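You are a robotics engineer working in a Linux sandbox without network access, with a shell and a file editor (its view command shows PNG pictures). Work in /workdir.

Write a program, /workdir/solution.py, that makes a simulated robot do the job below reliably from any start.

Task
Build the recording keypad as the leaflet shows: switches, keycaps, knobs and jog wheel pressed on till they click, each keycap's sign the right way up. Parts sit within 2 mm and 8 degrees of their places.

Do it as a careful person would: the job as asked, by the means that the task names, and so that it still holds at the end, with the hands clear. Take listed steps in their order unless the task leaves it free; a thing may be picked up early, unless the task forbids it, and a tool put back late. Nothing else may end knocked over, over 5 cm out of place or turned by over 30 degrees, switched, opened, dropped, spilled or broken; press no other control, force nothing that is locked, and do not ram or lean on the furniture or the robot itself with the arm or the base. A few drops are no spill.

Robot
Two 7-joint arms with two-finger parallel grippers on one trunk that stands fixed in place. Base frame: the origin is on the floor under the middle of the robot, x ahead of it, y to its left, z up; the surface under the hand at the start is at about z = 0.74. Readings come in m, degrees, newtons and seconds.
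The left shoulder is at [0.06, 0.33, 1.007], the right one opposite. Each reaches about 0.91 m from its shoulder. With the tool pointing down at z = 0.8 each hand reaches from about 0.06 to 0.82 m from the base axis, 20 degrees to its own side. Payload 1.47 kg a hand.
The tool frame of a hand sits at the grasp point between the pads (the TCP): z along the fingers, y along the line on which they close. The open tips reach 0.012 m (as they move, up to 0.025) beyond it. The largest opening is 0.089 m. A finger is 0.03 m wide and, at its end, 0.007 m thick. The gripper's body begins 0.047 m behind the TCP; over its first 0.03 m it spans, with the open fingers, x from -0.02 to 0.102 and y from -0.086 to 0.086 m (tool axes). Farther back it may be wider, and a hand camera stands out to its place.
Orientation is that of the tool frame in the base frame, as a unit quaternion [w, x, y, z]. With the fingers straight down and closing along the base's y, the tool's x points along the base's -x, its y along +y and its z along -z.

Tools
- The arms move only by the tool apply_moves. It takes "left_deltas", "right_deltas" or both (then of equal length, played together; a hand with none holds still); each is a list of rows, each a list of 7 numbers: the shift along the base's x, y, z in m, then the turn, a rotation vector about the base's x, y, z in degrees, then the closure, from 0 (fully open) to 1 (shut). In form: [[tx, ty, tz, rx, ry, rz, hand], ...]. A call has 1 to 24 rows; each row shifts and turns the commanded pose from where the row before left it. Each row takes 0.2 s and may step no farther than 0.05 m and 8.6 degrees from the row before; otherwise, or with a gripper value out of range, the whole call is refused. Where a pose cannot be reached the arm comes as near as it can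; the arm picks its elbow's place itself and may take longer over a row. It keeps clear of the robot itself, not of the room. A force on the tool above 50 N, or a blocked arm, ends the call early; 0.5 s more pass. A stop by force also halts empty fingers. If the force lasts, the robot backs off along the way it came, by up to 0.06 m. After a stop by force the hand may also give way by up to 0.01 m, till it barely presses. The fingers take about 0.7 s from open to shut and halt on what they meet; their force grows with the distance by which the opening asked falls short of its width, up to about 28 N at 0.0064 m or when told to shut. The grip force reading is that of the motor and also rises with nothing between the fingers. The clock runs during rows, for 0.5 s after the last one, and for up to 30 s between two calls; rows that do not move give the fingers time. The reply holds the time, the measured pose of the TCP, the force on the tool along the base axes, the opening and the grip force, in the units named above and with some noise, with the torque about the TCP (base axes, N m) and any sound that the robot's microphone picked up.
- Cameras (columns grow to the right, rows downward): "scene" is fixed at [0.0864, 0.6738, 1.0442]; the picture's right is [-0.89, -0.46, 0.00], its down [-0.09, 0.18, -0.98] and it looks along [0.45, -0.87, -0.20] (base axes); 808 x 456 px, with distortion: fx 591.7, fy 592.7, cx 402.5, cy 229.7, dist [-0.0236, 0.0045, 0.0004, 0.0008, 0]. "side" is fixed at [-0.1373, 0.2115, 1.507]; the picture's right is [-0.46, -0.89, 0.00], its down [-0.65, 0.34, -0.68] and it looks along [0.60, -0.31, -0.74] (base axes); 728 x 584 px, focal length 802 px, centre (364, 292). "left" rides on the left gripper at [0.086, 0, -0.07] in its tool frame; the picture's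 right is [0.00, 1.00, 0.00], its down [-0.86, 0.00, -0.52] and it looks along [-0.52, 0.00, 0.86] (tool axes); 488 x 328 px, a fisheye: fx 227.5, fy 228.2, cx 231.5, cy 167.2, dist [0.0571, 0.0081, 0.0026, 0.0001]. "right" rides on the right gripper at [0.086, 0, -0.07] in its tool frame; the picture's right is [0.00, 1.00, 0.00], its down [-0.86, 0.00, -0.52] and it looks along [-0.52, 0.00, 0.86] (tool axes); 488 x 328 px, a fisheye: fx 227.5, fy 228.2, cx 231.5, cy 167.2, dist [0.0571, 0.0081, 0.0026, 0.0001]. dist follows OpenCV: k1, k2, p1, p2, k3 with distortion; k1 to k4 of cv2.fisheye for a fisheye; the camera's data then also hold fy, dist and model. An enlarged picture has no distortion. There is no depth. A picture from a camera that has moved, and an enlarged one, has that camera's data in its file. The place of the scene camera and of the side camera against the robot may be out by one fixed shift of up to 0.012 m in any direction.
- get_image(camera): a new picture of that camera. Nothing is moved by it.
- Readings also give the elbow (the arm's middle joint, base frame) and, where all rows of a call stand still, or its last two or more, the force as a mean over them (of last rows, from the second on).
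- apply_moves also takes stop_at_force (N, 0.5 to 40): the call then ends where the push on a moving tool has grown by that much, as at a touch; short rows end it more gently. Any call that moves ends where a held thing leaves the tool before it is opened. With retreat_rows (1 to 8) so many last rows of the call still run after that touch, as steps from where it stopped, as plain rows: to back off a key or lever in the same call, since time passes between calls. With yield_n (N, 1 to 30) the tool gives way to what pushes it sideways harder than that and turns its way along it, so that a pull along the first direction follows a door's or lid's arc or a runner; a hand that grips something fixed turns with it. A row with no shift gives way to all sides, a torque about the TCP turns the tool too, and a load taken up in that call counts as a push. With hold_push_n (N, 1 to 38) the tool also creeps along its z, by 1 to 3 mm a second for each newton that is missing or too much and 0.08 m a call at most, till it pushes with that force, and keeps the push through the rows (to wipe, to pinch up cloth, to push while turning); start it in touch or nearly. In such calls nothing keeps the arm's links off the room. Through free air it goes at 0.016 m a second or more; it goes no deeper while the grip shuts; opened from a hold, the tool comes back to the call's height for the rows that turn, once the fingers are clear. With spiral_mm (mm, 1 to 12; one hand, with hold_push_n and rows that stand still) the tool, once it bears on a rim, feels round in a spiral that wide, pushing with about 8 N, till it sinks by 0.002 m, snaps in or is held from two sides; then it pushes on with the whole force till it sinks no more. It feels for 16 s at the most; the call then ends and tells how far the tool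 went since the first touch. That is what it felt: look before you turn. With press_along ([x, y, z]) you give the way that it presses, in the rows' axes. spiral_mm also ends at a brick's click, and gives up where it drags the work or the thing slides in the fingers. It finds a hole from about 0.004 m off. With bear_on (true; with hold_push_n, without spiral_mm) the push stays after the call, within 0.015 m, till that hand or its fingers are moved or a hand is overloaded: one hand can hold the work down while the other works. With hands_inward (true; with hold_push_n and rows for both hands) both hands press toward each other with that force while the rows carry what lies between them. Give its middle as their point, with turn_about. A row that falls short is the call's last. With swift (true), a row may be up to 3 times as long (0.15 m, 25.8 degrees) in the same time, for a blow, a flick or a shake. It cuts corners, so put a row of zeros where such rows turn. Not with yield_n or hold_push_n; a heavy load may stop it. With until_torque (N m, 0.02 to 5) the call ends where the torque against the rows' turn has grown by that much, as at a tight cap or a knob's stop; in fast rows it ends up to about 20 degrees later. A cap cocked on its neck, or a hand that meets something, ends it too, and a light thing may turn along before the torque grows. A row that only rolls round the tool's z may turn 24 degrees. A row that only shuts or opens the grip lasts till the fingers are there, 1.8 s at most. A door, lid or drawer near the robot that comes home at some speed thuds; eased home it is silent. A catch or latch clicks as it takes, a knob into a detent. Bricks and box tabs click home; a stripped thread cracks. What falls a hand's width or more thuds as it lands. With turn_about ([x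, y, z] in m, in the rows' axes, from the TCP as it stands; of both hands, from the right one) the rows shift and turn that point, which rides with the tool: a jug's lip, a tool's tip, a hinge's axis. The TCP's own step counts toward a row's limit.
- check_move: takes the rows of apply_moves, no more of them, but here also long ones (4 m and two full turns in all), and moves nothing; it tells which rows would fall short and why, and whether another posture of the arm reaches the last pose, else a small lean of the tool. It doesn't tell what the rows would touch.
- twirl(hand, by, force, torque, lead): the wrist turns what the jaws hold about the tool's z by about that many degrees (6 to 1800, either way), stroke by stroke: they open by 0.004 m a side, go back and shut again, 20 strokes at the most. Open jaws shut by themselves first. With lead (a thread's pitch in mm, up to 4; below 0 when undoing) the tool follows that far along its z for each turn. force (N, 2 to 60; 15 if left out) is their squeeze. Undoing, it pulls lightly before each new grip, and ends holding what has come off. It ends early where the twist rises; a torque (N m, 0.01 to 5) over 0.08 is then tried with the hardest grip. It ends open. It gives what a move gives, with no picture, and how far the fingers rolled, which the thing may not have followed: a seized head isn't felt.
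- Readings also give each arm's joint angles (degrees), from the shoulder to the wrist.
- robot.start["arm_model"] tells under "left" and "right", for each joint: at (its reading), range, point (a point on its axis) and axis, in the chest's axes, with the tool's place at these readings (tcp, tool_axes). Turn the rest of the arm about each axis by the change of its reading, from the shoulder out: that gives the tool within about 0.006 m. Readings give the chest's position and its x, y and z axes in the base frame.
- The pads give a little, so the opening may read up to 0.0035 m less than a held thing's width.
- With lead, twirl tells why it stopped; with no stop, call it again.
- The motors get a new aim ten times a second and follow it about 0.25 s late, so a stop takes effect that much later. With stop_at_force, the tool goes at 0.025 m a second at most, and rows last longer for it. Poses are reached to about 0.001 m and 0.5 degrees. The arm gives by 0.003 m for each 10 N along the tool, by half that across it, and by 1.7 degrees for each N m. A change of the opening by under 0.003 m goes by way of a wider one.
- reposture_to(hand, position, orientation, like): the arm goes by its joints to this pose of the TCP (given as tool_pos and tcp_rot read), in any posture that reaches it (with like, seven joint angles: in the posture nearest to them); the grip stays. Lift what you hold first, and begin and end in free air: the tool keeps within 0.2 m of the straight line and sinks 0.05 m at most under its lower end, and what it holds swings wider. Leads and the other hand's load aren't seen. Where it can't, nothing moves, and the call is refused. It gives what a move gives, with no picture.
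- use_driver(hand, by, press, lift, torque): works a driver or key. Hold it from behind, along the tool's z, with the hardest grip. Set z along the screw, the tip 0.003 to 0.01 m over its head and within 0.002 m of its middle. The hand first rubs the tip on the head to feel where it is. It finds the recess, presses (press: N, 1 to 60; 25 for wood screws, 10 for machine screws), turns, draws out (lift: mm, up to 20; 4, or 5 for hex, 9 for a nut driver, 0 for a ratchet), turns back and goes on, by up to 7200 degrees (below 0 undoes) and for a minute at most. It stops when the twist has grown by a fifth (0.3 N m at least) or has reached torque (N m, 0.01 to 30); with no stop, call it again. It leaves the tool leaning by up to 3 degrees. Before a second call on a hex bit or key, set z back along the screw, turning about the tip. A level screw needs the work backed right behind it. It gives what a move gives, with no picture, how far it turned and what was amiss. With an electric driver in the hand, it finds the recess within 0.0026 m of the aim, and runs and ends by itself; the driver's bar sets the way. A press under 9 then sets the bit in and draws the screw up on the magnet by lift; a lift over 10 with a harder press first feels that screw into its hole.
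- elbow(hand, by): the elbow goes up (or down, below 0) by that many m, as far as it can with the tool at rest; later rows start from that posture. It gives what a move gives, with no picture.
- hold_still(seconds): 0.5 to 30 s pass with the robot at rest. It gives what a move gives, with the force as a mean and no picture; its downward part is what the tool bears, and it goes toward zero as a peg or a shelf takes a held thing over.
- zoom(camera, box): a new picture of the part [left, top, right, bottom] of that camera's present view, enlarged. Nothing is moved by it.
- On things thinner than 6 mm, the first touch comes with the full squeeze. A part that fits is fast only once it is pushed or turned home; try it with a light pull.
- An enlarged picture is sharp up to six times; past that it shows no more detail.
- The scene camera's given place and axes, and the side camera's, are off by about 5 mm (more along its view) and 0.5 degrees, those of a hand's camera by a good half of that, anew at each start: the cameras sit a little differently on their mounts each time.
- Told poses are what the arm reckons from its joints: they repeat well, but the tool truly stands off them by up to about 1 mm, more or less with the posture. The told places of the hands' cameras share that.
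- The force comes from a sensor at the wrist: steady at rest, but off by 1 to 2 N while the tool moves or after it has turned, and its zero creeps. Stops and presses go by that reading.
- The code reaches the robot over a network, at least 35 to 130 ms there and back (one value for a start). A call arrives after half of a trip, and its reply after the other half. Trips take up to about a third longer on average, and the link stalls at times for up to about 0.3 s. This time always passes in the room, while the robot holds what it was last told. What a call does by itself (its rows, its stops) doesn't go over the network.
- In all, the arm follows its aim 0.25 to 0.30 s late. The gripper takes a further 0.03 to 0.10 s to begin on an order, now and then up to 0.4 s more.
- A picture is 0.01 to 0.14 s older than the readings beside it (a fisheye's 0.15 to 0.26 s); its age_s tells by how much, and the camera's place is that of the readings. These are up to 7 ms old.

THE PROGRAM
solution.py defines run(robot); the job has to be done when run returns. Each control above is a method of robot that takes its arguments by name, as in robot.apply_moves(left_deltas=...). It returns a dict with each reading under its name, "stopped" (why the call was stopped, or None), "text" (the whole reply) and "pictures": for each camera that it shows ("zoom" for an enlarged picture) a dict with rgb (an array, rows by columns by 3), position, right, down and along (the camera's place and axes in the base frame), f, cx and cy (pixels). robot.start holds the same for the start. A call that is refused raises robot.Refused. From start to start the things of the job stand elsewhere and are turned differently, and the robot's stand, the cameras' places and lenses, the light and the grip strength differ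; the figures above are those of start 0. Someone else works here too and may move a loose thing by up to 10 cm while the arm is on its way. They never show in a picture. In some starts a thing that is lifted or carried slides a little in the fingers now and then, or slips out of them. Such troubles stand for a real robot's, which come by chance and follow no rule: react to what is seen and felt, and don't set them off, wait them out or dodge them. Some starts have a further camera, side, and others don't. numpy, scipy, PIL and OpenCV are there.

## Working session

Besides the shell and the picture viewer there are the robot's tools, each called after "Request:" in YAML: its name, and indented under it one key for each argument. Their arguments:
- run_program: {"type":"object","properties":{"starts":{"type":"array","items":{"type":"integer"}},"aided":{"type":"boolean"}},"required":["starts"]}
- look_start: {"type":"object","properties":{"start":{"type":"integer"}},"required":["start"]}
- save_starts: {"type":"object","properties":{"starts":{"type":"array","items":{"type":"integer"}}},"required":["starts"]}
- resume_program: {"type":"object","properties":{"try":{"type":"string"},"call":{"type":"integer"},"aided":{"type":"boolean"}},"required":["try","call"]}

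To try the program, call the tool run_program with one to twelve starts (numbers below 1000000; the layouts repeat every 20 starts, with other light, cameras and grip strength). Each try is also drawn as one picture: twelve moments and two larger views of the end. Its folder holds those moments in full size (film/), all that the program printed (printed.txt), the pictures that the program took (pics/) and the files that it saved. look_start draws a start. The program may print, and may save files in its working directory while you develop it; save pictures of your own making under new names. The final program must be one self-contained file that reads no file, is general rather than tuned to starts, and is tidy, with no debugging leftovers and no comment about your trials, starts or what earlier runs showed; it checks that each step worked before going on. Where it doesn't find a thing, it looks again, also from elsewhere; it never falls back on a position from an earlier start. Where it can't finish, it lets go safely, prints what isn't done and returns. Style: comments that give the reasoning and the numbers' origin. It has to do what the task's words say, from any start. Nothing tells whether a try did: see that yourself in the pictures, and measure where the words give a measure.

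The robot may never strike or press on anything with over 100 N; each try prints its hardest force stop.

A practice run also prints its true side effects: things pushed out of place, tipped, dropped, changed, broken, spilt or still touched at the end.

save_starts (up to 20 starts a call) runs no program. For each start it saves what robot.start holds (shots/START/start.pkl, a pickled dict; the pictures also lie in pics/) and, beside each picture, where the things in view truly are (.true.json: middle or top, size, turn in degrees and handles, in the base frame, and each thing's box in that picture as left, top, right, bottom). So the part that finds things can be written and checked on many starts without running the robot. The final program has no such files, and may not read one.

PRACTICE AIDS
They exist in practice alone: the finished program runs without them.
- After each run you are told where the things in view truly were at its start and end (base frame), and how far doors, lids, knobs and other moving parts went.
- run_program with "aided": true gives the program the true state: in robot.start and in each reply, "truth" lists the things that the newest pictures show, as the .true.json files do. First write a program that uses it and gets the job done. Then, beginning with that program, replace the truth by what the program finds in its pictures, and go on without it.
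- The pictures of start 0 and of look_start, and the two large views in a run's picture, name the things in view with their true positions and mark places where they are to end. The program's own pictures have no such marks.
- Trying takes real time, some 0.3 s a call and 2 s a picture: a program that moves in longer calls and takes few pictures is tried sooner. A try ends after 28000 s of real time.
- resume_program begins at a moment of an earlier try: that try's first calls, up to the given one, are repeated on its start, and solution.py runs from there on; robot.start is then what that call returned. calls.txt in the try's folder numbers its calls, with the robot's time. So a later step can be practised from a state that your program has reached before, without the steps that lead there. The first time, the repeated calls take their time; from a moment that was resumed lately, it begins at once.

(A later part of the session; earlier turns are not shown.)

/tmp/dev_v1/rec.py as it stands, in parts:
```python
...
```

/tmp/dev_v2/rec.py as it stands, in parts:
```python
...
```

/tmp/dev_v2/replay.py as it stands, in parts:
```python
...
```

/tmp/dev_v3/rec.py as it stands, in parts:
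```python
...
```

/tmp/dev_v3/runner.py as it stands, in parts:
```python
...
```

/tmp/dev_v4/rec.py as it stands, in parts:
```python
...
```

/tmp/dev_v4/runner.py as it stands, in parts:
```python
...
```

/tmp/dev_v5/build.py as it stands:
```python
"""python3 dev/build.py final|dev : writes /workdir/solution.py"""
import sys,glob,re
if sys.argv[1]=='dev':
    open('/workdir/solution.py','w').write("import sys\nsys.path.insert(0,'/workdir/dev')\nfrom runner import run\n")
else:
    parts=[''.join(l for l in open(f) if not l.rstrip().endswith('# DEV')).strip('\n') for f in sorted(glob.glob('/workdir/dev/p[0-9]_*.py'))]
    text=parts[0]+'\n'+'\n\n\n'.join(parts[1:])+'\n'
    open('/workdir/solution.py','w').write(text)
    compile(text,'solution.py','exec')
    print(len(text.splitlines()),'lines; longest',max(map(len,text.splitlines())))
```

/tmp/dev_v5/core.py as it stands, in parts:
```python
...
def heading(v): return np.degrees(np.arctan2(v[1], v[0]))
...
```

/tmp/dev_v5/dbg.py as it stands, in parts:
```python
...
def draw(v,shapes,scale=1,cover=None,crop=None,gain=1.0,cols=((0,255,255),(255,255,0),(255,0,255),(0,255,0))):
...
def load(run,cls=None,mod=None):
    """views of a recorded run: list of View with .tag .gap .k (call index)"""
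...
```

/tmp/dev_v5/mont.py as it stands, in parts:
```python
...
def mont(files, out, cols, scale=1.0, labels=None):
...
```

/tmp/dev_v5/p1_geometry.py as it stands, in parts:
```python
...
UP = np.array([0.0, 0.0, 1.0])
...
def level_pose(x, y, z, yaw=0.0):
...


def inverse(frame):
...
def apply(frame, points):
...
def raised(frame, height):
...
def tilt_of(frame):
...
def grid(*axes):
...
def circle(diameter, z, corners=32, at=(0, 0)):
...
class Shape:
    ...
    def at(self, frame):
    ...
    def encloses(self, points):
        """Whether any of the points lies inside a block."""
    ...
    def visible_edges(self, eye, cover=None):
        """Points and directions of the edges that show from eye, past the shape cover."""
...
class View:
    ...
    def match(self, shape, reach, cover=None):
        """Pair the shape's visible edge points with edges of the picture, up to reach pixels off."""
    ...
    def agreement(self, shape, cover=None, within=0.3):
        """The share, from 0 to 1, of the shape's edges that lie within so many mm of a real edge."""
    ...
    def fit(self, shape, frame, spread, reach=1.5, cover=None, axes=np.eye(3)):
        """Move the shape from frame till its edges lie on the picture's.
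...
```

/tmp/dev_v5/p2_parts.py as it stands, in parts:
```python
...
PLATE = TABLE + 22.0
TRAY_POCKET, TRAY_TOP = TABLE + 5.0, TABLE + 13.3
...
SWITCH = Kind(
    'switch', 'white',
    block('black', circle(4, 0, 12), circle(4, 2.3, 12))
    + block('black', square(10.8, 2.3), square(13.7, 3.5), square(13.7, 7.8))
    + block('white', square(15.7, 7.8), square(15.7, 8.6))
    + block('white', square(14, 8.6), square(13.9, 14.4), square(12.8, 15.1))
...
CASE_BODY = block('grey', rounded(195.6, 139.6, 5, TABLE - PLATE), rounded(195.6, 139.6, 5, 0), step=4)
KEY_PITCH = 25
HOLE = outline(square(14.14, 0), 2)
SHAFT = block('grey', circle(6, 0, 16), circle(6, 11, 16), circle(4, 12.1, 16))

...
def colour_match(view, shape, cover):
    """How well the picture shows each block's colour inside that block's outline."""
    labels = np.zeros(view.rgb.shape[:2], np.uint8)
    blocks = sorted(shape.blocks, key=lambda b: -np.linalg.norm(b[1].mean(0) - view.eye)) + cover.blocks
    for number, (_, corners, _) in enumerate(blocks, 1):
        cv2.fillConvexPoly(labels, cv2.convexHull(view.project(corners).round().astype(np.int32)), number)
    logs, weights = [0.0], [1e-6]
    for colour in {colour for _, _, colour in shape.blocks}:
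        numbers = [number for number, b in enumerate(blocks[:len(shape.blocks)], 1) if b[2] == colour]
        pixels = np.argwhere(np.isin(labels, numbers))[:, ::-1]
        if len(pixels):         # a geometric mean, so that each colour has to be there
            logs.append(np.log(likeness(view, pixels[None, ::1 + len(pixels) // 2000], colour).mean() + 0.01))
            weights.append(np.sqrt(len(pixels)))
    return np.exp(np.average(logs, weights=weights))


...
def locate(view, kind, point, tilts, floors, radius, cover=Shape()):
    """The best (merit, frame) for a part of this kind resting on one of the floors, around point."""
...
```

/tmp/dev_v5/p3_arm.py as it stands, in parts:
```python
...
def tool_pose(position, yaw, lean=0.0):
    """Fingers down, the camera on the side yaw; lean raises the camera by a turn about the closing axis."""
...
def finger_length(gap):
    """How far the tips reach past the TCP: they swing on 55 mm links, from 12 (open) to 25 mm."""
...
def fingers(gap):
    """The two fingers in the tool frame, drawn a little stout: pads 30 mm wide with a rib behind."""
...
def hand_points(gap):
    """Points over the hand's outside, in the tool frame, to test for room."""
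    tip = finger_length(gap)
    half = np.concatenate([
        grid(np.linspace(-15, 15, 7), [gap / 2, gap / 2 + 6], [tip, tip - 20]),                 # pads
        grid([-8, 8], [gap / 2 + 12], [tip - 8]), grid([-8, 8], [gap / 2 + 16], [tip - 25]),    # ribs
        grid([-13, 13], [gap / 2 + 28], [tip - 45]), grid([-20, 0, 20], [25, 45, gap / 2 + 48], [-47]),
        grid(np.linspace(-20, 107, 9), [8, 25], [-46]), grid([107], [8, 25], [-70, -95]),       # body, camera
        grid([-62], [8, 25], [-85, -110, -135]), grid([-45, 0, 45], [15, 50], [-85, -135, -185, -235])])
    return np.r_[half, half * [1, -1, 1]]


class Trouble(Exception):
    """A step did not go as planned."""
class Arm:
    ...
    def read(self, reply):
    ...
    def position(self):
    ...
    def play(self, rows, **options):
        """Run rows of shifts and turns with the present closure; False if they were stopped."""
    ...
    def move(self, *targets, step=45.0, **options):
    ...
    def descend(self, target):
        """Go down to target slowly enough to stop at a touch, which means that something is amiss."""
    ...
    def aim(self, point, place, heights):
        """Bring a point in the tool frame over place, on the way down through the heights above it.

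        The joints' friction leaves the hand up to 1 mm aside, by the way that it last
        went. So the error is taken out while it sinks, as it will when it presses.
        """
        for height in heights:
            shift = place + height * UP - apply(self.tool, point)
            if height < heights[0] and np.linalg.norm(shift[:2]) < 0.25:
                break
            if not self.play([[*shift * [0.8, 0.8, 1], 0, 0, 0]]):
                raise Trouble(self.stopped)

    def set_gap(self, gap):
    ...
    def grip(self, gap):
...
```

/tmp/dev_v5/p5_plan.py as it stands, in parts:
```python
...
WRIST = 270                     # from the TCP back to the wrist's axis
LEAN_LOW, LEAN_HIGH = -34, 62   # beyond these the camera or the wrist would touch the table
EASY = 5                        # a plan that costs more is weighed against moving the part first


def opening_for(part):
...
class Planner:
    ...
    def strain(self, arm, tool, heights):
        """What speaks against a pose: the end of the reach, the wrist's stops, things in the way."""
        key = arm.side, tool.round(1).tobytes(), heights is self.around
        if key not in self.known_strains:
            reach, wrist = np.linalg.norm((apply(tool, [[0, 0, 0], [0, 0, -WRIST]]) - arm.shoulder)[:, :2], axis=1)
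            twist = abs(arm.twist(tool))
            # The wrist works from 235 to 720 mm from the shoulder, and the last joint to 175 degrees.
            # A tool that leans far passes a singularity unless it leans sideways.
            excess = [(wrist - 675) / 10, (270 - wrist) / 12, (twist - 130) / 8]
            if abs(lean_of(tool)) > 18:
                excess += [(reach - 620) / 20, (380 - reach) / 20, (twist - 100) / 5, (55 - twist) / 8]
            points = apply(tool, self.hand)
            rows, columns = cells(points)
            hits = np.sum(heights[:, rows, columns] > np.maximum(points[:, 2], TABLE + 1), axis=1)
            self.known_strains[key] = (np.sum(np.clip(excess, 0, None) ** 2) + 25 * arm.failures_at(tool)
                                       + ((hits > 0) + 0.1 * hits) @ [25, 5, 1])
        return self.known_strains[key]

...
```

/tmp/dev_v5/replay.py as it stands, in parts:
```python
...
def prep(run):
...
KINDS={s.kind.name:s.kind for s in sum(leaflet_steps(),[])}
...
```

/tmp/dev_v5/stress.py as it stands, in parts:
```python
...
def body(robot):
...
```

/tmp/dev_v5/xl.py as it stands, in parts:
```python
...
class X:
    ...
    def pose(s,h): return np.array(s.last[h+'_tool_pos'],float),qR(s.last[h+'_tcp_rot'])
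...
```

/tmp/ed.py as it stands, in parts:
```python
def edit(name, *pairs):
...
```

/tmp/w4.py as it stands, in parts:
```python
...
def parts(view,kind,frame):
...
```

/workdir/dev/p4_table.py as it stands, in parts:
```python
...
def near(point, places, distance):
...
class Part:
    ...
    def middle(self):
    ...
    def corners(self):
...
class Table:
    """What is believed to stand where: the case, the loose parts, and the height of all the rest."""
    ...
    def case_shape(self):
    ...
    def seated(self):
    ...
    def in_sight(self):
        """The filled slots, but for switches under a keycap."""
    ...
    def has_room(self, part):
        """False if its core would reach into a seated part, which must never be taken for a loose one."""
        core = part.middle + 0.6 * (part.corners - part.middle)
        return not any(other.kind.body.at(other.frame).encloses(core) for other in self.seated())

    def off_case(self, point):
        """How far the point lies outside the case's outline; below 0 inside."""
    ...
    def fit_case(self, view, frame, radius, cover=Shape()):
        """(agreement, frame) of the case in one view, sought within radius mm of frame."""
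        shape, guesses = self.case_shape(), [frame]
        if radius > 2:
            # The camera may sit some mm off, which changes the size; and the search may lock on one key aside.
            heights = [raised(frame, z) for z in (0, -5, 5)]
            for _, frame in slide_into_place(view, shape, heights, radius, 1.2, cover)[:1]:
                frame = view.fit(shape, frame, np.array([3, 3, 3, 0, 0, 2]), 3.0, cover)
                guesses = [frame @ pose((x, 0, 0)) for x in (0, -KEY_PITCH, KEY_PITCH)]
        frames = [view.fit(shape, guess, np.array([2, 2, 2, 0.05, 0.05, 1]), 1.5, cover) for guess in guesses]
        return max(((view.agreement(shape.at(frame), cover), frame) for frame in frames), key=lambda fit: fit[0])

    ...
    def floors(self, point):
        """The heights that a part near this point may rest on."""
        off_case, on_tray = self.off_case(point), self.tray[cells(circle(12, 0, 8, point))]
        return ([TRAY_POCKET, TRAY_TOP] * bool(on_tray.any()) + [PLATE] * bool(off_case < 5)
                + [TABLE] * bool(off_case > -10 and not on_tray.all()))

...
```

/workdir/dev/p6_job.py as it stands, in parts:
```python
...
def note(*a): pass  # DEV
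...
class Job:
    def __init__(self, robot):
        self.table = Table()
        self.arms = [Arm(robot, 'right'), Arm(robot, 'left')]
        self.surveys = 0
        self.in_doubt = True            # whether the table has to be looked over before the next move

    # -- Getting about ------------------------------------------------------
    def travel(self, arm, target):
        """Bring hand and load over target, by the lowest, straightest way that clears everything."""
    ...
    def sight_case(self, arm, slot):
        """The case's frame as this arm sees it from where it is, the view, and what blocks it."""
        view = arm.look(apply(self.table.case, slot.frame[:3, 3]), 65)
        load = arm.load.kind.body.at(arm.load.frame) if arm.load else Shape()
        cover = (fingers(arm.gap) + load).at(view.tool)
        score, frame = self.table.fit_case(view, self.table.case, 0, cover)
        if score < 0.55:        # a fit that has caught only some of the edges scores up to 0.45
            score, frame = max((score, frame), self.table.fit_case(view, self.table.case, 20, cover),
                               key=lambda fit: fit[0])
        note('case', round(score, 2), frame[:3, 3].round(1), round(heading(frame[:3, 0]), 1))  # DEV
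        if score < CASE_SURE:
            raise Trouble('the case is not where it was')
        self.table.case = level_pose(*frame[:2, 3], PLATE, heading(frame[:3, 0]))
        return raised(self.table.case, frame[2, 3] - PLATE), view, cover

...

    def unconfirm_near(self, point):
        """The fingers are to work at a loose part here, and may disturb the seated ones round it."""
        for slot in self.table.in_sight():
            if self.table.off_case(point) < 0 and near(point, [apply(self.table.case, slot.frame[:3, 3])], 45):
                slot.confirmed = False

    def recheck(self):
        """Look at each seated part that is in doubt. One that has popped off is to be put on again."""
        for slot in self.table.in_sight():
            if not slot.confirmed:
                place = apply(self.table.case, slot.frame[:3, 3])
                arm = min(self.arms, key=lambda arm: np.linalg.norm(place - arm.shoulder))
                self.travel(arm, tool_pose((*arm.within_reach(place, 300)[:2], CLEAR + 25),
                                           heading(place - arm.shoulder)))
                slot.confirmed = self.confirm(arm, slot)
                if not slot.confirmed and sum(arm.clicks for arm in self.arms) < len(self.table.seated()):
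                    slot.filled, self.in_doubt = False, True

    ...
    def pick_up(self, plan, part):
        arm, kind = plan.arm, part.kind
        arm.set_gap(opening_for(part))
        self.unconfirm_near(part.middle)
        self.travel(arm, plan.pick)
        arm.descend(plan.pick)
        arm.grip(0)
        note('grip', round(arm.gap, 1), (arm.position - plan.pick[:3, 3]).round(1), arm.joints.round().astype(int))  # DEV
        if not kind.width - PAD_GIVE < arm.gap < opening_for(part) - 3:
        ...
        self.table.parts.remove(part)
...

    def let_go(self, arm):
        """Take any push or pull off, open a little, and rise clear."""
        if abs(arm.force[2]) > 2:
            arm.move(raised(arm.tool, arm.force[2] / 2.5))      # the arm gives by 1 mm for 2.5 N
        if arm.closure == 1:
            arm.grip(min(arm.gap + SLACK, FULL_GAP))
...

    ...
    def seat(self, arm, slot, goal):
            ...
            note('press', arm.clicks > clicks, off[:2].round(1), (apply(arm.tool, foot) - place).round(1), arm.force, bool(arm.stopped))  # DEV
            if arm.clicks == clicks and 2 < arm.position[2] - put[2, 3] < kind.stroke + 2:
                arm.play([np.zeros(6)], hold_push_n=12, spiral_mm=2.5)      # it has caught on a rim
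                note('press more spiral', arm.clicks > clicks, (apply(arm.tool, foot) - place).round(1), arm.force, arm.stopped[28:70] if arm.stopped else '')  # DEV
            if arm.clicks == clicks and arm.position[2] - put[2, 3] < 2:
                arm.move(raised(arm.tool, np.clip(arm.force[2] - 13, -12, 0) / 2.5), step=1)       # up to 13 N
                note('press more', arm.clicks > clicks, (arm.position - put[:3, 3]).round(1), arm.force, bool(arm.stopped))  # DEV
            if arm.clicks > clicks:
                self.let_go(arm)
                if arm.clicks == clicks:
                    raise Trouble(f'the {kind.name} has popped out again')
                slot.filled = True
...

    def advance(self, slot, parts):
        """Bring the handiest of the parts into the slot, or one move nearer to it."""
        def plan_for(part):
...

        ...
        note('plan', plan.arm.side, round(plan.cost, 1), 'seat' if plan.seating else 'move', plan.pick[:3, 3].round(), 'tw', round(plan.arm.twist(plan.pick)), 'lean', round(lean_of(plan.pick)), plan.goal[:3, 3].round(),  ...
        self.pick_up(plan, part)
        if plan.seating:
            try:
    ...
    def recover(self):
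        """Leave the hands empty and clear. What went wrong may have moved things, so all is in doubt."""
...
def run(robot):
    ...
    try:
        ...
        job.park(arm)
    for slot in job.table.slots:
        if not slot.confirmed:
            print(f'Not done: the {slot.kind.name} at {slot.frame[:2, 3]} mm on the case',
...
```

```bash
cd /workdir; sed -n '/^22[0-9] /,/^34[0-9] /p' runs/017_start100/notes.txt | cut -c1-200 | grep -v " hold \| grip "; timeout 100 python3 /tmp/l.py 017_start100 238-246 267-270 297-299 | cut -c1-240
```

```text
222 t368 press True [-0.  -0.1] [ 0.   0.3 -0.3] [-1.7  3.5  8.3] False
226 t371 case 0.62 [325.5 -33.6 762.5] -178.7
226 t371 home switch 0.62 [-0.  -0.  -0.1] -0.3
231 t386 inspect switch 0.73 (([233.7, 206.8, 747.7]), -64, 99) 
231 t386 plan right 5.0 move [234. 207. 768.] tw 44 lean 0 [242. 204. 749.] 89 [-0. -0. 20.]
239 t400 down [-0.9 -0.2 -0.1] 0 [-0.1  0.3  0.3] True
243 t404 inspect switch 0.77 (([232.5, 206.8, 747.7]), -20, 99) 
243 t404 plan right 1.5 move [215. 213. 770.] tw 86 lean -34 [233. 207. 740.] 90 [-3.   0.  29.5]
244 t407 TROUBLE the arm fell short
267 t429 survey [325.77 -33.7  762.  ] -178.5 red ke:0.77@464,-90 black :0.75@465,-396 purple:0.71@337,-150 teal k:0.69@504,140 green :0.68@545,-304 yellow:0.67@494,-231 jog wh:0.66@678,-307 blue k:0.
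267 t429 note stay 187
269 t467 TROUBLE the arm fell short
292 t490 survey [325.6  -33.49 762.  ] -178.6 purple:0.76@337,-149 red ke:0.72@464,-90 blue k:0.71@503,-184 green :0.70@545,-304 jog wh:0.67@678,-307 teal k:0.67@504,141 white :0.63@525,-78 orange:0.6
297 t530 inspect switch 0.69 (([231.9, 207. , 747.7]), -19, 99) 
297 t530 plan right 1.8 move [211. 214. 766.] tw -94 lean 62 [490.  -8. 740.] -95 [-5.5  0.  28.5]
298 t533 TROUBLE the arm fell short
321 t556 survey [325.91 -33.67 762.  ] -178.5 red ke:0.76@464,-90 purple:0.75@337,-149 black :0.71@465,-396 yellow:0.67@494,-231 jog wh:0.67@678,-306 green :0.66@545,-304 blue k:0.66@503,-184 white :0
323 t592 inspect switch 0.71 (([231.6, 206.9, 747.7]), -20, 99) 
323 t592 plan left 22.4 move [242. 203. 768.] tw 15 lean 0 [489. -16. 749.] -71 [-11.  -0.  20.]
331 t607 down [ 0.3 -0.3 -0.4] 0 [-0.3 -0.8  0.1] True
335 t612 inspect switch 0.69 (([492.5,  -8.1, 747.7]), -110, 99) 
335 t612 plan left 1.5 move [500.  13. 766.] tw -74 lean 62 [492.  -8. 740.] -60 [-5.5  0.  28.5]
238 apply right 4 [  0.3   0.5 -11.3] [0. 0. 0.] 1.0 {'stop_at_force': 3} t 398.0 pos [234.  207.1 770.6] F [-0.1, -0.2, 0.2] gap 15.6 J [ -69  -44  135  104   40   50 -114] []
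239 apply right 6 [-0.4 -0.2 -5.6] [0. 0. 0.] 1.0 {'stop_at_force': 1.5} t 400.0 pos [232.7 206.7 766.9] F [-0.1, 0.3, 0.3] gap 15.6 J [ -69  -44  135  104   40   49 -114] ['stopped in row 6 (right hand): the force on the tool changed by as
240 apply right 1 [0. 0. 0.] [0. 0. 0.] 0.75 {} t 401.0 pos [233.3 207.6 766.8] F [-0.1, 0.0, 0.0] gap 22.6 J [ -69  -44  135  104   40   49 -114] []
241 apply right 4 [ 0.   0.  55.2] [0. 0. 0.] 0.75 {} t 402.5 pos [233.1 206.7 821.7] F [-0.2, 0.0, -0.1] gap 22.6 J [ -66  -39  131  103   36   55 -111] []
242 apply right 6 [0.6 0.1 8.3] [0. 0. 0.] 0.76 {} t 404.5 pos [233.6 207.1 830.1] F [-0.1, 0.0, -0.1] gap 21.5 J [ -66  -38  130  103   35   56 -111] []
243 zoom right [190, 120, 268, 198]
244 apply right 10 [-19.1   6.  -17.5] [-11.7 -32.1  -0.2] 0.76 {} t 406.6 pos [229.  208.5 830. ] F [0.1, 0.1, 0.0] gap 21.5 J [ -61  -41  127  102   30   55 -106] ['right hand out of reach, approached as far as the arm can: row 4 (row 4: 
245 apply right 3 [0. 0. 0.] [0. 0. 0.] 0.76 {} t 407.8 pos [229.3 208.5 830.2] F [0.1, 0.0, 0.0] gap 21.5 J [ -61  -41  127  102   30   55 -106] []
246 apply right 5 [  0.    0.  219.8] [0. 0. 0.] 0.76 {} t 408.9 pos [229.8 208.9 871.6] F [-0.1, 0.2, 0.1] gap 21.5 J [ -59  -38  124  101   27   59 -104] ['right hand out of reach, approached as far as the arm can: row 2 (row 2: the arm w
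267 zoom left [223, 10, 378, 175]
268 apply left 24 [135.  169.7 -21. ] [  0.1   0.  150.4] 0.76 {} t 464.9 pos [ 694.4  205.6 1028.9] F [-1.1, -1.4, -1.1] gap 21.1 J [10 40  3 50 -2 90 72] []
269 apply left 8 [ 30.7  38.6 -11.9] [-0.   0.  34.2] 0.76 {} t 466.6 pos [ 720.1  240.9 1031.5] F [-1.1, -1.2, -1.2] gap 21.1 J [  8  55  -2  23   2 102  99] ['left hand out of reach, approached as far as the arm can: row 5 (row 5: the arm
270 apply left 3 [0. 0. 0.] [0. 0. 0.] 0.76 {} t 467.8 pos [ 719.9  240.7 1031.1] F [-0.9, -1.1, -0.8] gap 21.1 J [  8  55  -2  23   2 102  99] []
297 zoom right [192, 120, 269, 198]
298 apply right 13 [-21.7   6.4 -22.4] [-21.1 -58.3   1.5] 0.76 {} t 533.0 pos [229.5 208.9 829.9] F [-0.7, -2.6, 1.2] gap 21.5 J [-61 -40 128 102  28  54  77] ['right hand out of reach, approached as far as the arm can: row 4 (row 4: the a
299 apply right 3 [0. 0. 0.] [0. 0. 0.] 0.76 {} t 534.2 pos [229.9 208.7 830. ] F [-0.7, -2.7, 1.4] gap 21.5 J [-61 -40 128 102  28  54  77] []
```

View /workdir/runs/017_start100/film.png

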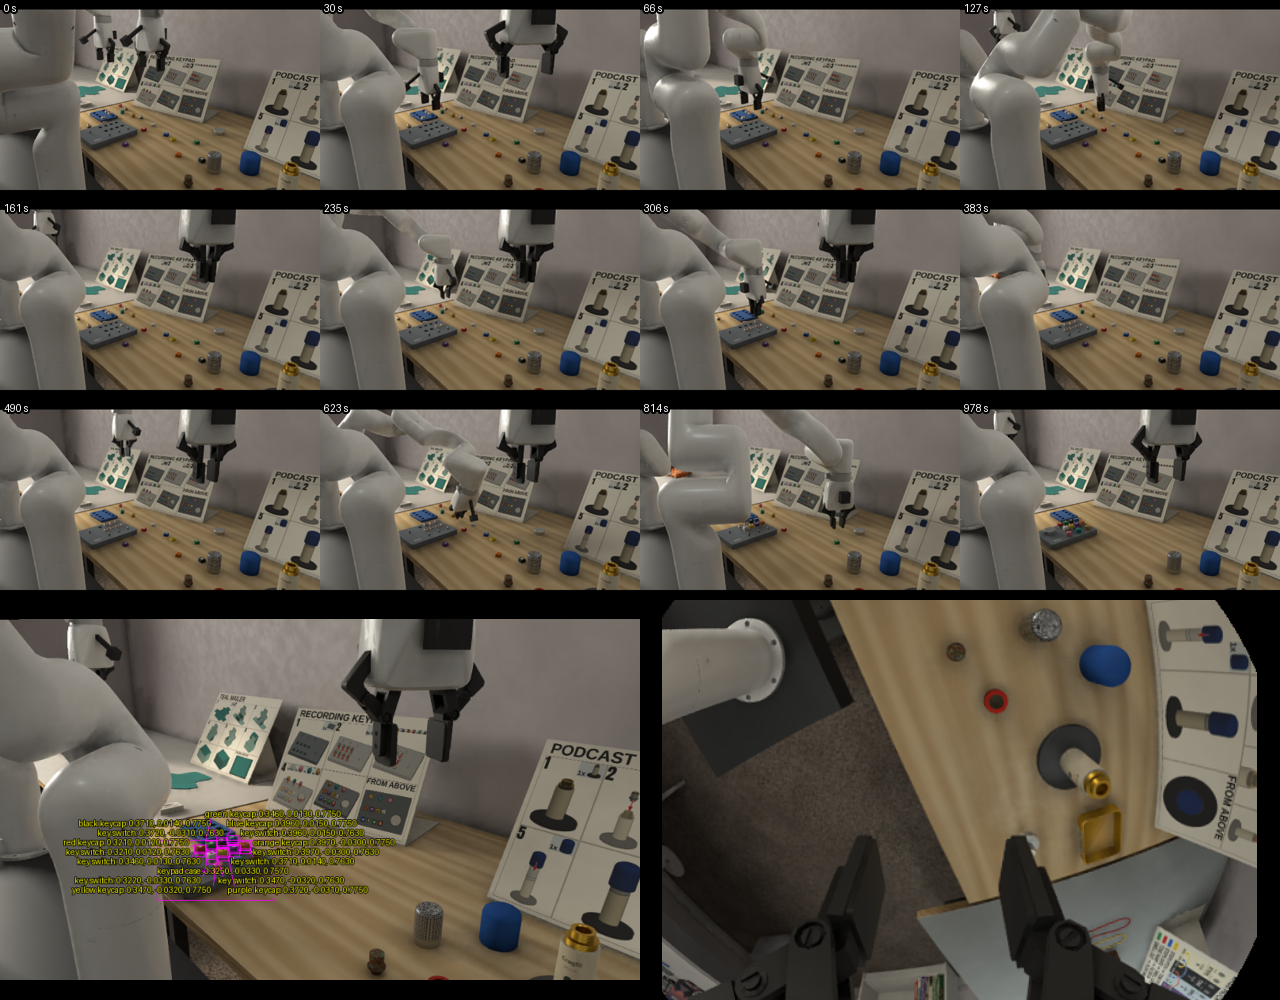

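```bash
cd /workdir; cat > /tmp/oor.py <<'E'
import sys,glob,pickle,re,numpy as np
np.set_printoptions(suppress=True,precision=0,linewidth=200)
for dname in sorted(glob.glob('/workdir/runs/01[57]_*')):
    d=pickle.load(open(dname+'/log.pkl','rb')); L=d['log']
    for k,c in enumerate(L,1):
        t=c['reply'].get('text','')
        if 'out of reach' in t:
            s='left' if 'left_deltas' in c['args'] else 'right'
            l=[x for x in t.splitlines() if 'out of reach' in x][0]
            print(dname[-8:],k,s,np.array(c['reply'][s+'_tool_pos'])*1e3,l[55:230])
    del d,L
E
timeout 550 python3 /tmp/oor.py; python3 - <<'E'
import pickle,numpy as np
rows=pickle.load(open('/tmp/zrows.pkl','rb'))
E
grep -h " plan " runs/01[357]_*/notes.txt | python3 -c "
import sys,re
out=[]
for l in sys.stdin:
    w=l.split(); side=w[3]; p=[float(x) for x in l.split('[')[1].split(']')[0].split()]
    y=p[1]*(1 if side=='left' else -1)
    if y<-90 and p[0]<340: out.append((p[0],y,side))
print(sorted(out))"
```

```text
start100 244 right [229. 208. 830.] an: row 4 (row 4: the arm would meet the other arm; short by 0.004 m and 6.0 degrees)
start100 246 right [230. 209. 872.] an: row 2 (row 2: the arm would meet the other arm; short by 0.044 m and 0.0 degrees)
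start100 269 left [ 720.  241. 1032.] n: row 5 (row 5: the arm is stretched; short by 0.006 m and 3.0 degrees)
start100 271 left [ 718.  240. 1033.] n: row 1 (row 1: the arm is stretched; short by 0.017 m and 0.0 degrees)
start100 298 right [230. 209. 830.] an: row 4 (row 4: the arm would meet the other arm; short by 0.003 m and 8.0 degrees)
start108 69 right [ 442.  228. 1005.] an: row 5 (row 5: the arm is stretched; short by 0.006 m and 0.0 degrees)
start115 270 right [ 580.   96. 1014.] an: row 6 (row 6: the arm is stretched; short by 0.036 m and 0.0 degrees)
[(211.0, -214.0, 'right'), (215.0, -213.0, 'right'), (234.0, -207.0, 'right'), (246.0, -244.0, 'right'), (246.0, -243.0, 'right'), (260.0, -135.0, 'right'), (263.0, -281.0, 'right'), (263.0, -281.0, 'right'), (272.0, -249.0, 'right'), (275.0, -247.0, 'right'), (290.0, -118.0, 'right'), (294.0, -95.0, 'right'), (294.0, -95.0, 'right'), (304.0, -103.0, 'left'), (306.0, -224.0, 'left'), (306.0, -224.0, 'left'), (308.0, -316.0, 'right'), (308.0, -316.0, 'right'), (311.0, -113.0, 'right'), (311.0, -113.0, 'right'), (335.0, -126.0, 'left'), (335.0, -125.0, 'left'), (337.0, -296.0, 'left'), (337.0, -135.0, 'right'), (338.0, -296.0, 'left'), (338.0, -163.0, 'right')]
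```

```bash
cd /workdir; cat > /tmp/e2.py <<'E'
import sys; sys.path.insert(0,'/tmp')
from ed import edit
edit('p2_parts.py',
("""KEY_PITCH = 25
""","""KEY_PITCH = 25
LANES = -23.5, 23       # y of the free strips, 27 and 30 mm wide, between the rows of keys and of knobs
"""))
edit('p3_arm.py',
("""        grid(np.linspace(-15, 15, 7), [gap / 2, gap / 2 + 6], [tip, tip - 20]),                 # pads
""","""        grid(np.linspace(-15, 15, 7), [gap / 2, gap / 2 + 6], [tip, tip - 20]),                 # pads
        grid([-15, 15], [gap / 8], [tip]),                                  # what their ends would close on
"""),
("""            if not self.play([[*shift * [0.8, 0.8, 1], 0, 0, 0]]):
                raise Trouble(self.stopped)
""","""            unloaded = self.force[2]
            if not self.play([[*shift * [0.8, 0.8, 1], 0, 0, 0]]) or self.force[2] > unloaded + 5:
                raise Trouble('something is in the way over the slot')
"""))
edit('p4_table.py',
("""                guesses = [frame @ pose((x, 0, 0)) for x in (0, -KEY_PITCH, KEY_PITCH)]
""","""                guesses = [frame @ pose((x, 0, 0)) for x in (0, -KEY_PITCH, KEY_PITCH) if abs(x) < 2.5 * radius]
"""),
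("""            # The camera may sit some mm off, which changes the size; and the search may lock on one key aside.
""","""            # The camera may sit some mm off, which changes the size; and a wide search may lock on one key aside.
"""))
edit('p5_plan.py',
("""EASY = 5                        # a plan that costs more is weighed against moving the part first
""","""EASY = 5                        # a plan that costs more is weighed against moving the part first
HEMMED_IN = 45                  # a plan that costs more has several points of the hand inside something
"""),
("""            reach, wrist = np.linalg.norm((apply(tool, [[0, 0, 0], [0, 0, -WRIST]]) - arm.shoulder)[:, :2], axis=1)
            twist = abs(arm.twist(tool))
            # The wrist works from 235 to 720 mm from the shoulder, and the last joint to 175 degrees.
            # A tool that leans far passes a singularity unless it leans sideways.
            excess = [(wrist - 675) / 10, (270 - wrist) / 12, (twist - 130) / 8]
""","""            ends = apply(tool, [[0, 0, 0], [0, 0, -WRIST]])
            reach, wrist = np.linalg.norm((ends - arm.shoulder)[:, :2], axis=1)
            twist = abs(arm.twist(tool))
            # The wrist works from 235 to 720 mm from the shoulder, from x = 230 before the trunk and the other
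            # arm, and its last joint to 175 degrees. A far lean passes a singularity unless it is sideways.
            excess = [(wrist - 675) / 10, (270 - wrist) / 12, (260 - ends[1, 0]) / 15, (twist - 130) / 8]
"""))
edit('p6_job.py',
("""            score, frame = max((score, frame), self.table.fit_case(view, self.table.case, 20, cover),
                               key=lambda fit: fit[0])
""","""            # So near, the keys look alike one place aside. The search keeps to a third of their pitch.
            score, frame = max((score, frame), self.table.fit_case(view, self.table.case, KEY_PITCH / 3, cover),
                               key=lambda fit: fit[0])
"""),
("""        if abs(arm.force[2]) > 2:
            arm.move(raised(arm.tool, arm.force[2] / 2.5))      # the arm gives by 1 mm for 2.5 N
""","""        # The arm gives by 1 mm for 2.5 to 4.5 N, and a part that is lifted by 1.5 mm pops out again.
        for _ in range(2):
            if abs(arm.force[2]) > 4:
                arm.move(raised(arm.tool, arm.force[2] / 6))
"""),
(("            if arm.clicks == clicks and 2 < arm.position[2] - put[2, 3] < kind.stroke + 2:","            if arm.clicks > clicks:\n"),
"""            if arm.clicks == clicks and arm.position[2] - put[2, 3] < 2:
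                arm.move(raised(arm.tool, np.clip(arm.force[2] - 13, -12, 0) / 3), step=1)         # up to 13 N
                note('press more', arm.clicks > clicks, (arm.position - put[:3, 3]).round(1), arm.force, bool(arm.stopped))  # DEV
            if arm.clicks == clicks and 1 < arm.position[2] - put[2, 3] < kind.stroke + 2:
                arm.play([np.zeros(6)], hold_push_n=12, spiral_mm=2.5)      # it has caught on a rim
                note('press more spiral', arm.clicks > clicks, (apply(arm.tool, foot) - place).round(1), arm.force, arm.stopped[28:70] if arm.stopped else '')  # DEV
"""),
("""    def advance(self, slot, parts):
""","""    def sweep(self, arm, part):
        \"\"\"Push a part that lies between the rows along its lane, out onto the open plate. False if none does.\"\"\"
        case = self.table.case
        x, y, _ = apply(inverse(case), part.middle)
        lane = min(LANES, key=lambda lane: abs(lane - y))
        if abs(lane - y) > 14 or x > 25 or near(part.middle, self.swept, 4):
            return False
        self.swept.append(part.middle)
        self.unconfirm_near(part.middle)
        # Shut, the fingers go edge first, 8 mm over the plate: any lower, their ribs would rub the keycaps.
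        start, end = (apply(case, (along, lane, 8 + finger_length(1))) for along in (x - 32, 9))
        yaw = min(heading(case[:3, 0]) + np.array([0, 180]), key=lambda yaw: abs(arm.twist(tool_pose(end, yaw))))
        arm.grip(1)
        self.travel(arm, tool_pose(start, yaw))
        arm.descend(tool_pose(start, yaw))
        arm.move(tool_pose(end, yaw), step=5, stop_at_force=3)
        note('note sweep', np.round([x, y], 1), apply(inverse(case), arm.position).round(1), arm.force, bool(arm.stopped))  # DEV
        self.table.parts.remove(part)
        self.recover()
        return True

    def advance(self, slot, parts):
"""),
("""        self.pick_up(plan, part)
        if plan.seating:""","""        if plan.cost > HEMMED_IN and self.table.off_case(part.middle) < 0 and self.sweep(plan.arm, part):
            return
        self.pick_up(plan, part)
        if plan.seating:"""),
("""        self.surveys = 0
""","""        self.surveys = 0
        self.swept = []                 # where parts lay that were pushed; one that is still there is wedged
"""),
(("    for slot in job.table.slots:\n        if not slot.confirmed:",None),
"""    # A keycap that is seen home vouches for the switch under it.
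    undone = [slot for slot in job.table.slots
              if not slot.filled or (slot in job.table.in_sight() and not slot.confirmed)]
    for slot in undone:
        print(f'Not done: the {slot.kind.name} at {slot.frame[:2, 3]} mm on the case',
              'clicked, but was not seen home.' if slot.filled else 'is not on.')
    if not undone:
        print('All parts clicked and were seen home.')
"""))
E
python3 /tmp/e2.py; python3 dev/build.py final; timeout 100 python3 - <<'E'
import sys; sys.path.insert(0,'/workdir/dev')
from p6_job import *
import re
for run,p in (('016_start41',(557,50)),('016_start44',(601.5,172.8)),('016_start45',None)):
    L=open(f'/workdir/runs/{run}/notes.txt').read().splitlines()
    s=[l for l in L if ' survey ' in l][-3]; c=[float(x) for x in s.split('[')[1].split(']')[0].split()]; yaw=float(s.split(']')[1].split()[0])
    case=level_pose(*c,yaw)
    if p is None:
        l=[l for l in L if 'inspect green' in l][-2]; print(l); p=[float(x) for x in l.split('[')[1].split(']')[0].split(',')][:2]
    print(run,apply(inverse(case),(*p,770)).round(1))
E
```

```text
1679 lines; longest 120
016_start41 [-44.8  23.1   8. ]
016_start44 [-69.7 -25.9   8. ]
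1485 t2794 inspect green keycap 0.84 (([481.6,  76.2, 767.5]), -55, 0) 
016_start45 [-32.4 -25.6   8. ]
```

```bash
cd /workdir; grep "inspect black" runs/016_start49/notes.txt | cut -c1-110 | awk '$6>0.47'; cat > /tmp/b.py <<'E'
import sys; sys.path.insert(0,'/workdir/dev')
from replay import *
K=KINDS['black keycap']; ims=[];lab=[]
for run,ks in (('016_start49',None),('016_start44',(690,759,867))):
    d,arms,V=prep(run)
    for l in open(f'/workdir/runs/{run}/notes.txt'):
        w=l.split()
        if 'inspect black' in l and float(w[5])>0.47 and (ks is None or int(w[0]) in ks) and len(ims)<12:
            v=V[int(w[0])]; p=np.array([float(x) for x in l.split('[')[1].split(']')[0].split(',')])
            im=draw(v,[],crop=(p,26,330),gain=1.6); cv2.circle(im,(165,165),3,(0,255,255),-1); ims.append(im); lab.append(f'{run[-2:]} {w[0]} {w[5]} T{l.split(",")[-1][:4]}')
    del d,V
mont(ims,'/workdir/view/v.png',4,1,lab)
E
timeout 400 python3 /tmp/b.py
```

```text
630 t1207 inspect black keycap 0.87 (([ 356.6, -165.3,  745.5]), 20, 0) 
744 t1561 inspect black keycap 0.69 (([527. , 204.7, 748.9]), 178, 88) 
852 t1899 inspect black keycap 0.63 (([469.4,  67.4, 749. ]), -1, 89) propped
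912 t2126 inspect black keycap 0.52 (([526.3, 118.1, 771. ]), -178, 87) 
943 t2239 inspect black keycap 0.66 (([389.7,  78.1, 748.1]), 136, 127) propped
1013 t2405 inspect black keycap 0.48 (([397.8,  76.4, 748.2]), 87, 79) propped
```

View /workdir/view/v.png

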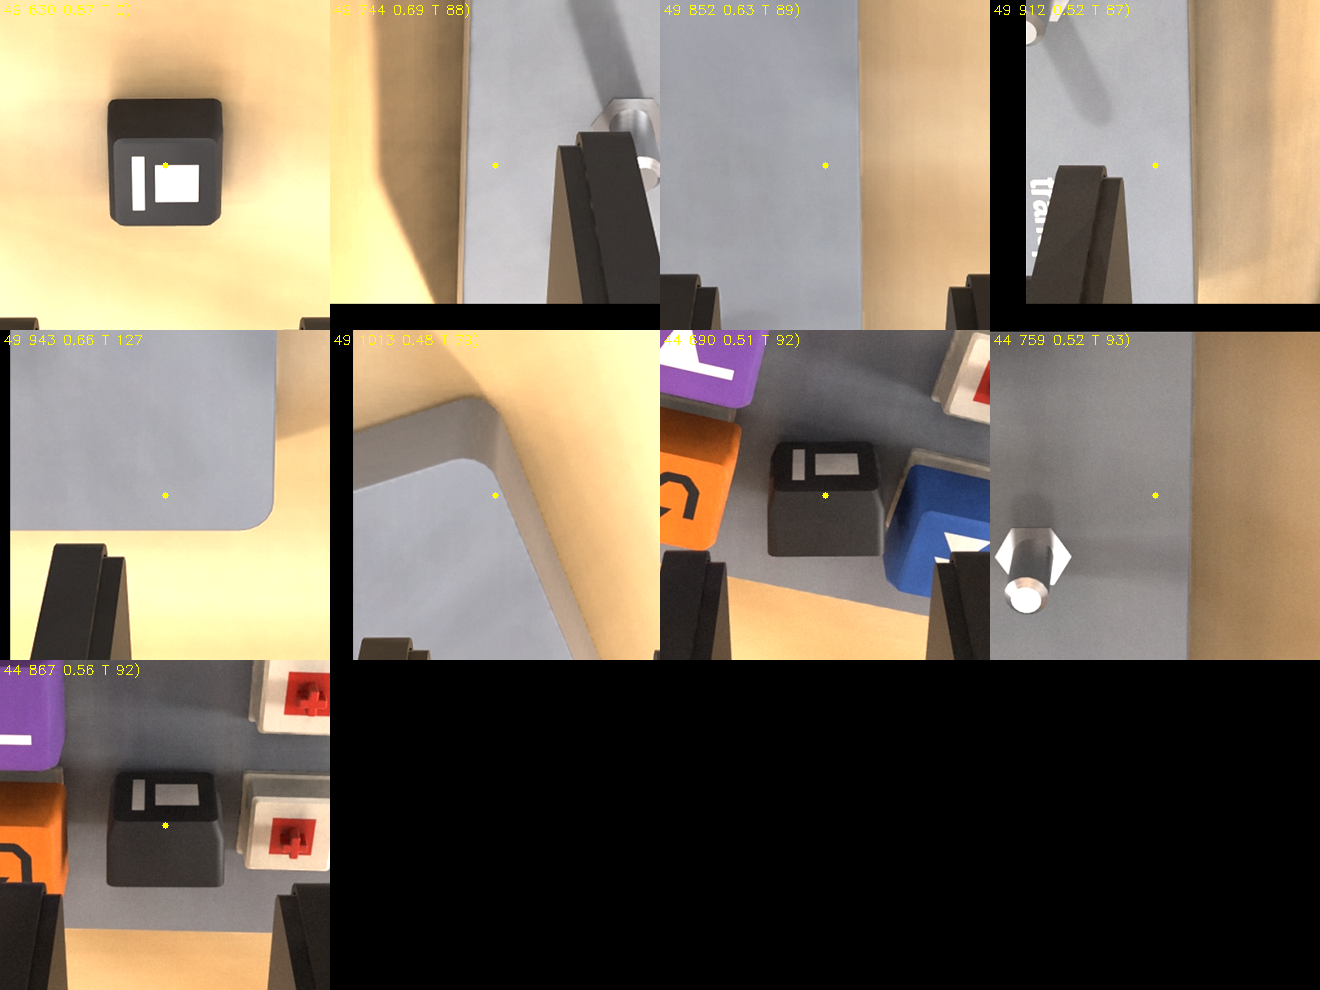

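```bash
cd /workdir; cat > /tmp/b2.py <<'E'
import sys; sys.path.insert(0,'/workdir/dev')
from replay import *
K=KINDS['black keycap']; ims=[];lab=[]
run='016_start49'; d,arms,V=prep(run)
L=open(f'/workdir/runs/{run}/notes.txt').read().splitlines()
for k in (744,852,912,943):
    s=[l for l in L if ' survey ' in l and int(l.split()[0])<k][-1]; c=[float(x) for x in s.split('[')[1].split(']')[0].split()]; yaw=float(s.split(']')[1].split()[0])
    T=Table(); T.case=level_pose(*c,yaw)
    for sl in T.slots[:13]: sl.filled=True
    l=[l for l in L if l.startswith(f'{k} ') and 'inspect' in l][0]; p=np.array([float(x) for x in l.split('[')[1].split(']')[0].split(',')])
    v=V[k]; cover=fingers(v.gap).at(v.tool)+T.case_shape().at(T.case)
    sc,f=locate(v,K,p,K.tilts,[TABLE,PLATE],6,cover)
    sh=K.body.at(f); pts,found,ac,w=v.match(sh,3,cover)
    print(k,round(sc,2),apply(f,K.middle),round(tilt_of(f)),'agree',round(v.agreement(sh,cover),2),'colour',round(colour_match(v,sh,cover),2),len(pts),len(sh.visible_edges(v.eye,cover)[0]),len(sh.visible_edges(v.eye,None)[0]),'grain',v.grain,'w',w.mean().round(2))
    ims.append(draw(v,[sh],cover=cover,crop=(apply(f,K.middle),26,400),gain=1.3)); lab.append(str(k))
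mont(ims,'/workdir/view/v.png',4,1,lab)
E
timeout 400 python3 /tmp/b2.py
```

```text
744 0.69 [526.93 215.18 748.95] 88 agree 0.99 colour 1.0 52 52 104 grain 0.6255691 w 0.99
852 0.67 [459.99  67.35 748.95] 89 agree 0.96 colour 0.78 44 44 84 grain 0.4385876 w 0.97
912 0.52 [526.38 107.6  770.95] 93 agree 0.75 colour 1.0 59 59 84 grain 0.84436345 w 0.75
943 0.21 [411.19  71.29 770.93] 90 agree 0.31 colour 0.47 96 96 96 grain 0.42581815 w 0.36
```

View /workdir/view/v.png

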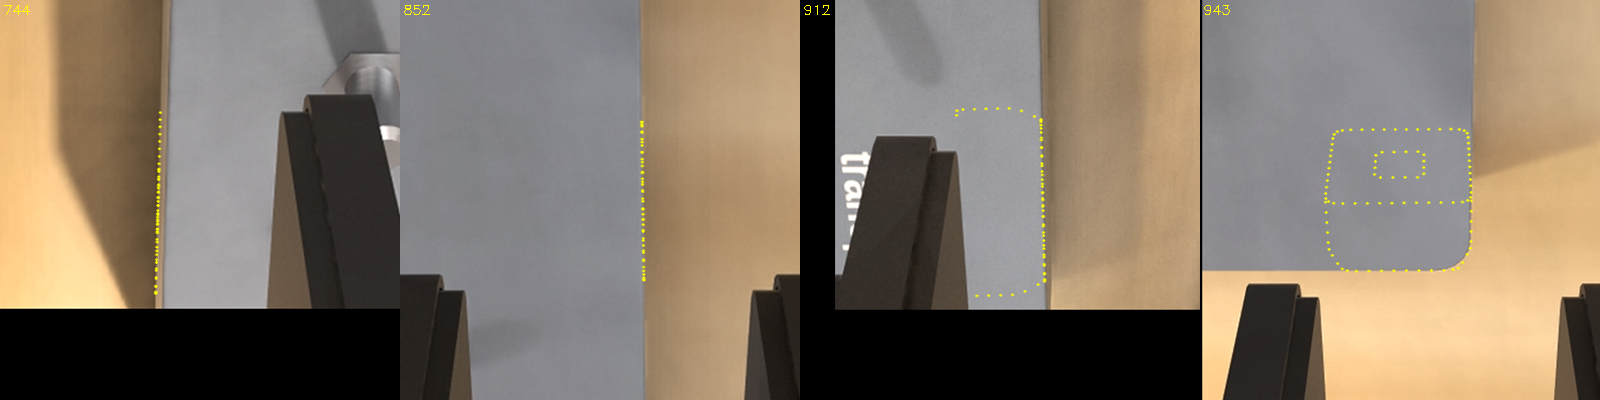

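```bash
cd /workdir; cat > /tmp/e3.py <<'E'
import sys; sys.path.insert(0,'/tmp')
from ed import edit
edit('p2_parts.py',
("""    blocks = sorted(shape.blocks, key=lambda b: -np.linalg.norm(b[1].mean(0) - view.eye)) + cover.blocks
""","""    blocks = sorted(shape.blocks, key=lambda b: -np.linalg.norm(b[1].mean(0) - view.eye))
    blocks += [b for b in cover.blocks if b[1][:, 2].max() > shape.corners[:, 2].min() + 2]     # not what it is on
"""))
edit('p4_table.py',
("""        \"\"\"False if its core would reach into a seated part, which must never be taken for a loose one.\"\"\"
        core = part.middle + 0.6 * (part.corners - part.middle)
        return not any(other.kind.body.at(other.frame).encloses(core) for other in self.seated())
""","""        \"\"\"False if it would be inside the case, or in a seated part, which must never be taken for a loose one.\"\"\"
        core = part.middle + 0.6 * (part.corners - part.middle)
        return not (CASE_BODY.at(self.case).encloses(part.middle[None] + 3 * UP)
                    or any(other.kind.body.at(other.frame).encloses(core) for other in self.seated()))
"""),
("""        return ([TRAY_POCKET, TRAY_TOP] * bool(on_tray.any()) + [PLATE] * bool(off_case < 5)
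""","""        on_switch = near(point, [part.middle for part in self.seated() if part.kind is SWITCH], 8)
        return ([TRAY_POCKET, TRAY_TOP] * bool(on_tray.any()) + [PLATE] * bool(off_case < 5)
                + [PLATE + 9] * on_switch                   # a keycap on its stem, but not pressed home
"""))
edit('p6_job.py',
(("    def unconfirm_near(self, point):","    def recheck(self):"),""),
("        self.unconfirm_near(part.middle)\n        self.travel(arm, plan.pick)","        self.travel(arm, plan.pick)"),
("        self.unconfirm_near(part.middle)\n",""),
("""        if plan.cost > HEMMED_IN and self.table.off_case(part.middle) < 0 and self.sweep(plan.arm, part):
            return
""","""        if self.table.off_case(part.middle) < 0:
            for other in self.table.slots:      # fingers at work among the seated parts may disturb them
                other.confirmed = False
            if plan.cost > HEMMED_IN and self.sweep(plan.arm, part):
                return
"""))
E
python3 /tmp/e3.py; python3 dev/build.py final; cat > /tmp/h.py <<'E'
import sys,glob; sys.path.insert(0,'/workdir/dev')
from replay import *
for run in sys.argv[1:]:
    d,arms,V=prep(run); L=open(f'/workdir/runs/{run}/notes.txt').read().splitlines(); T=Table(); out=[]
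    for i,l in enumerate(L):
        if ' home ' in l and 'switch' not in l:
            name=' '.join(l.split()[3:5]); slot=[s for s in T.slots if s.kind.name==name][0]; c=L[i-1]
            case=level_pose(*[float(x) for x in c.split('[')[1].split(']')[0].split()],float(c.split(']')[1])); v=V[int(l.split()[0])]
            cover=fingers(v.gap).at(v.tool)+CASE_BODY.at(case)
            for o in T.slots:
                if (o.filled or o.kind is SWITCH) and o is not slot: cover+=o.kind.body.at(case@o.frame)
            out.append(f"{name[:3]} {colour_match(v,slot.kind.shape.at(case@slot.frame),cover):.2f}"); slot.filled=True
    print(run[-3:],' '.join(out),flush=True); del d,V
E
timeout 560 python3 /tmp/h.py 017_start10{0,1,2,3,4,5,6,7,8,9} 017_start115 017_start117
```

```text
1678 lines; longest 120
100 ora 0.81 pur 0.72 yel 0.83 whi 0.72 blu 0.78 bla 0.74 gre 0.79 red 0.79 gol 0.91 tea 0.91 pin 0.72 jog 0.84
101 ora 0.83 pur 0.86 yel 0.76 whi 0.57 blu 0.77 bla 0.63 gre 0.78 red 0.67 gol 0.85 tea 0.88 pin 0.60 jog 0.58
102 ora 0.81 pur 0.83 yel 0.84 whi 0.81 blu 0.75 bla 0.81 gre 0.83 red 0.78 gol 0.90 tea 0.90 pin 0.88 jog 0.78
103 ora 0.77 pur 0.81 yel 0.81 whi 0.86 blu 0.80 bla 0.81 gre 0.76 red 0.72 gol 0.90 tea 0.91 pin 0.89 jog 0.78
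104 ora 0.77 pur 0.76 yel 0.78 whi 0.67 blu 0.80 bla 0.85 gre 0.78 red 0.74 gol 0.90 tea 0.89 pin 0.91 jog 0.82
105 ora 0.80 pur 0.78 yel 0.82 whi 0.67 blu 0.80 bla 0.80 gre 0.77 red 0.63 gol 0.89 tea 0.89 pin 0.90 jog 0.82
106 ora 0.71 pur 0.79 yel 0.81 whi 0.73 blu 0.79 bla 0.80 gre 0.78 red 0.72 gol 0.88 tea 0.89 pin 0.85 jog 0.80
107 ora 0.82 pur 0.81 yel 0.82 whi 0.74 blu 0.79 bla 0.77 gre 0.80 red 0.78 gre 0.82 gol 0.90 tea 0.92 pin 0.85 jog 0.83
108 ora 0.62 pur 0.71 yel 0.73 whi 0.70 blu 0.75 bla 0.80 gre 0.74 red 0.72 gol 0.91 tea 0.91 pin 0.89 jog 0.79
109 ora 0.58 pur 0.71 yel 0.77 whi 0.74 blu 0.63 bla 0.82 gre 0.77 red 0.74 gol 0.92 tea 0.88 pin 0.90 jog 0.77
115 ora 0.80 pur 0.79 yel 0.81 whi 0.63 blu 0.80 bla 0.84 gre 0.81 red 0.76 gol 0.91 tea 0.90 pin 0.88 jog 0.84
117 ora 0.83 pur 0.81 yel 0.82 whi 0.80 blu 0.80 bla 0.82 gre 0.81 red 0.75 gol 0.90 tea 0.92 pin 0.92 jog 0.84
```

```bash
cd /workdir; cat > dev/stress.py <<'E'
"""practice only: opens the fingers on purpose to exercise the recovery code"""
import sys; sys.path.insert(0,'/workdir/dev')
import runner, p6_job as J
from p6_job import *
class Stress(J.Job):
    rng=None
    def look_over(s):
        if s.surveys>16: raise RuntimeError('practice cut off')
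        return super().look_over()
    def seat(s,arm,slot,goal):
        T=s.table
        if s.rng is None:
            s.rng=np.random.default_rng(int(abs(T.case[0,3]*977+arm.position[1]*31)*10)); r=s.rng
            s.todo={8+int(r.integers(4))}|set(12+r.choice(4,2,replace=False))|{16+int(r.integers(3))}
        i=T.slots.index(slot); r=s.rng
        if i not in s.todo: return super().seat(arm,slot,goal)
        s.todo.discard(i); mode=r.choice(['lane','lane','slot'])
        end=raised(goal@inverse(arm.load.frame),slot.kind.stroke+16)
        if mode=='slot': tgt=pose([*r.normal(0,4,2),0])@end
        else:
            p=apply(T.case,[r.uniform(-75,5),r.choice(LANES if i>=16 else LANES[:1])+r.normal(0,4),0]); tgt=end.copy(); tgt[:2,3]=p[:2]
        s.travel(arm,tgt); J.note('DROP',slot.kind.name,mode,apply(inverse(T.case),arm.position).round())
        arm.load=None; arm.set_gap(arm.gap+6); arm.play([[*r.normal(0,2,2),0,0,0,0]]*3); arm.closure=0.95
        raise Trouble('dropped on purpose')
def body(robot):
    J.Job=Stress; J.run(robot)
def run(robot): runner.run(robot,body)
E
printf "import sys\nsys.path.insert(0,'/workdir/dev')\nfrom stress import run\n" > solution.py; cp -r dev /tmp/dev_v6
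```

```text
(no output)
```

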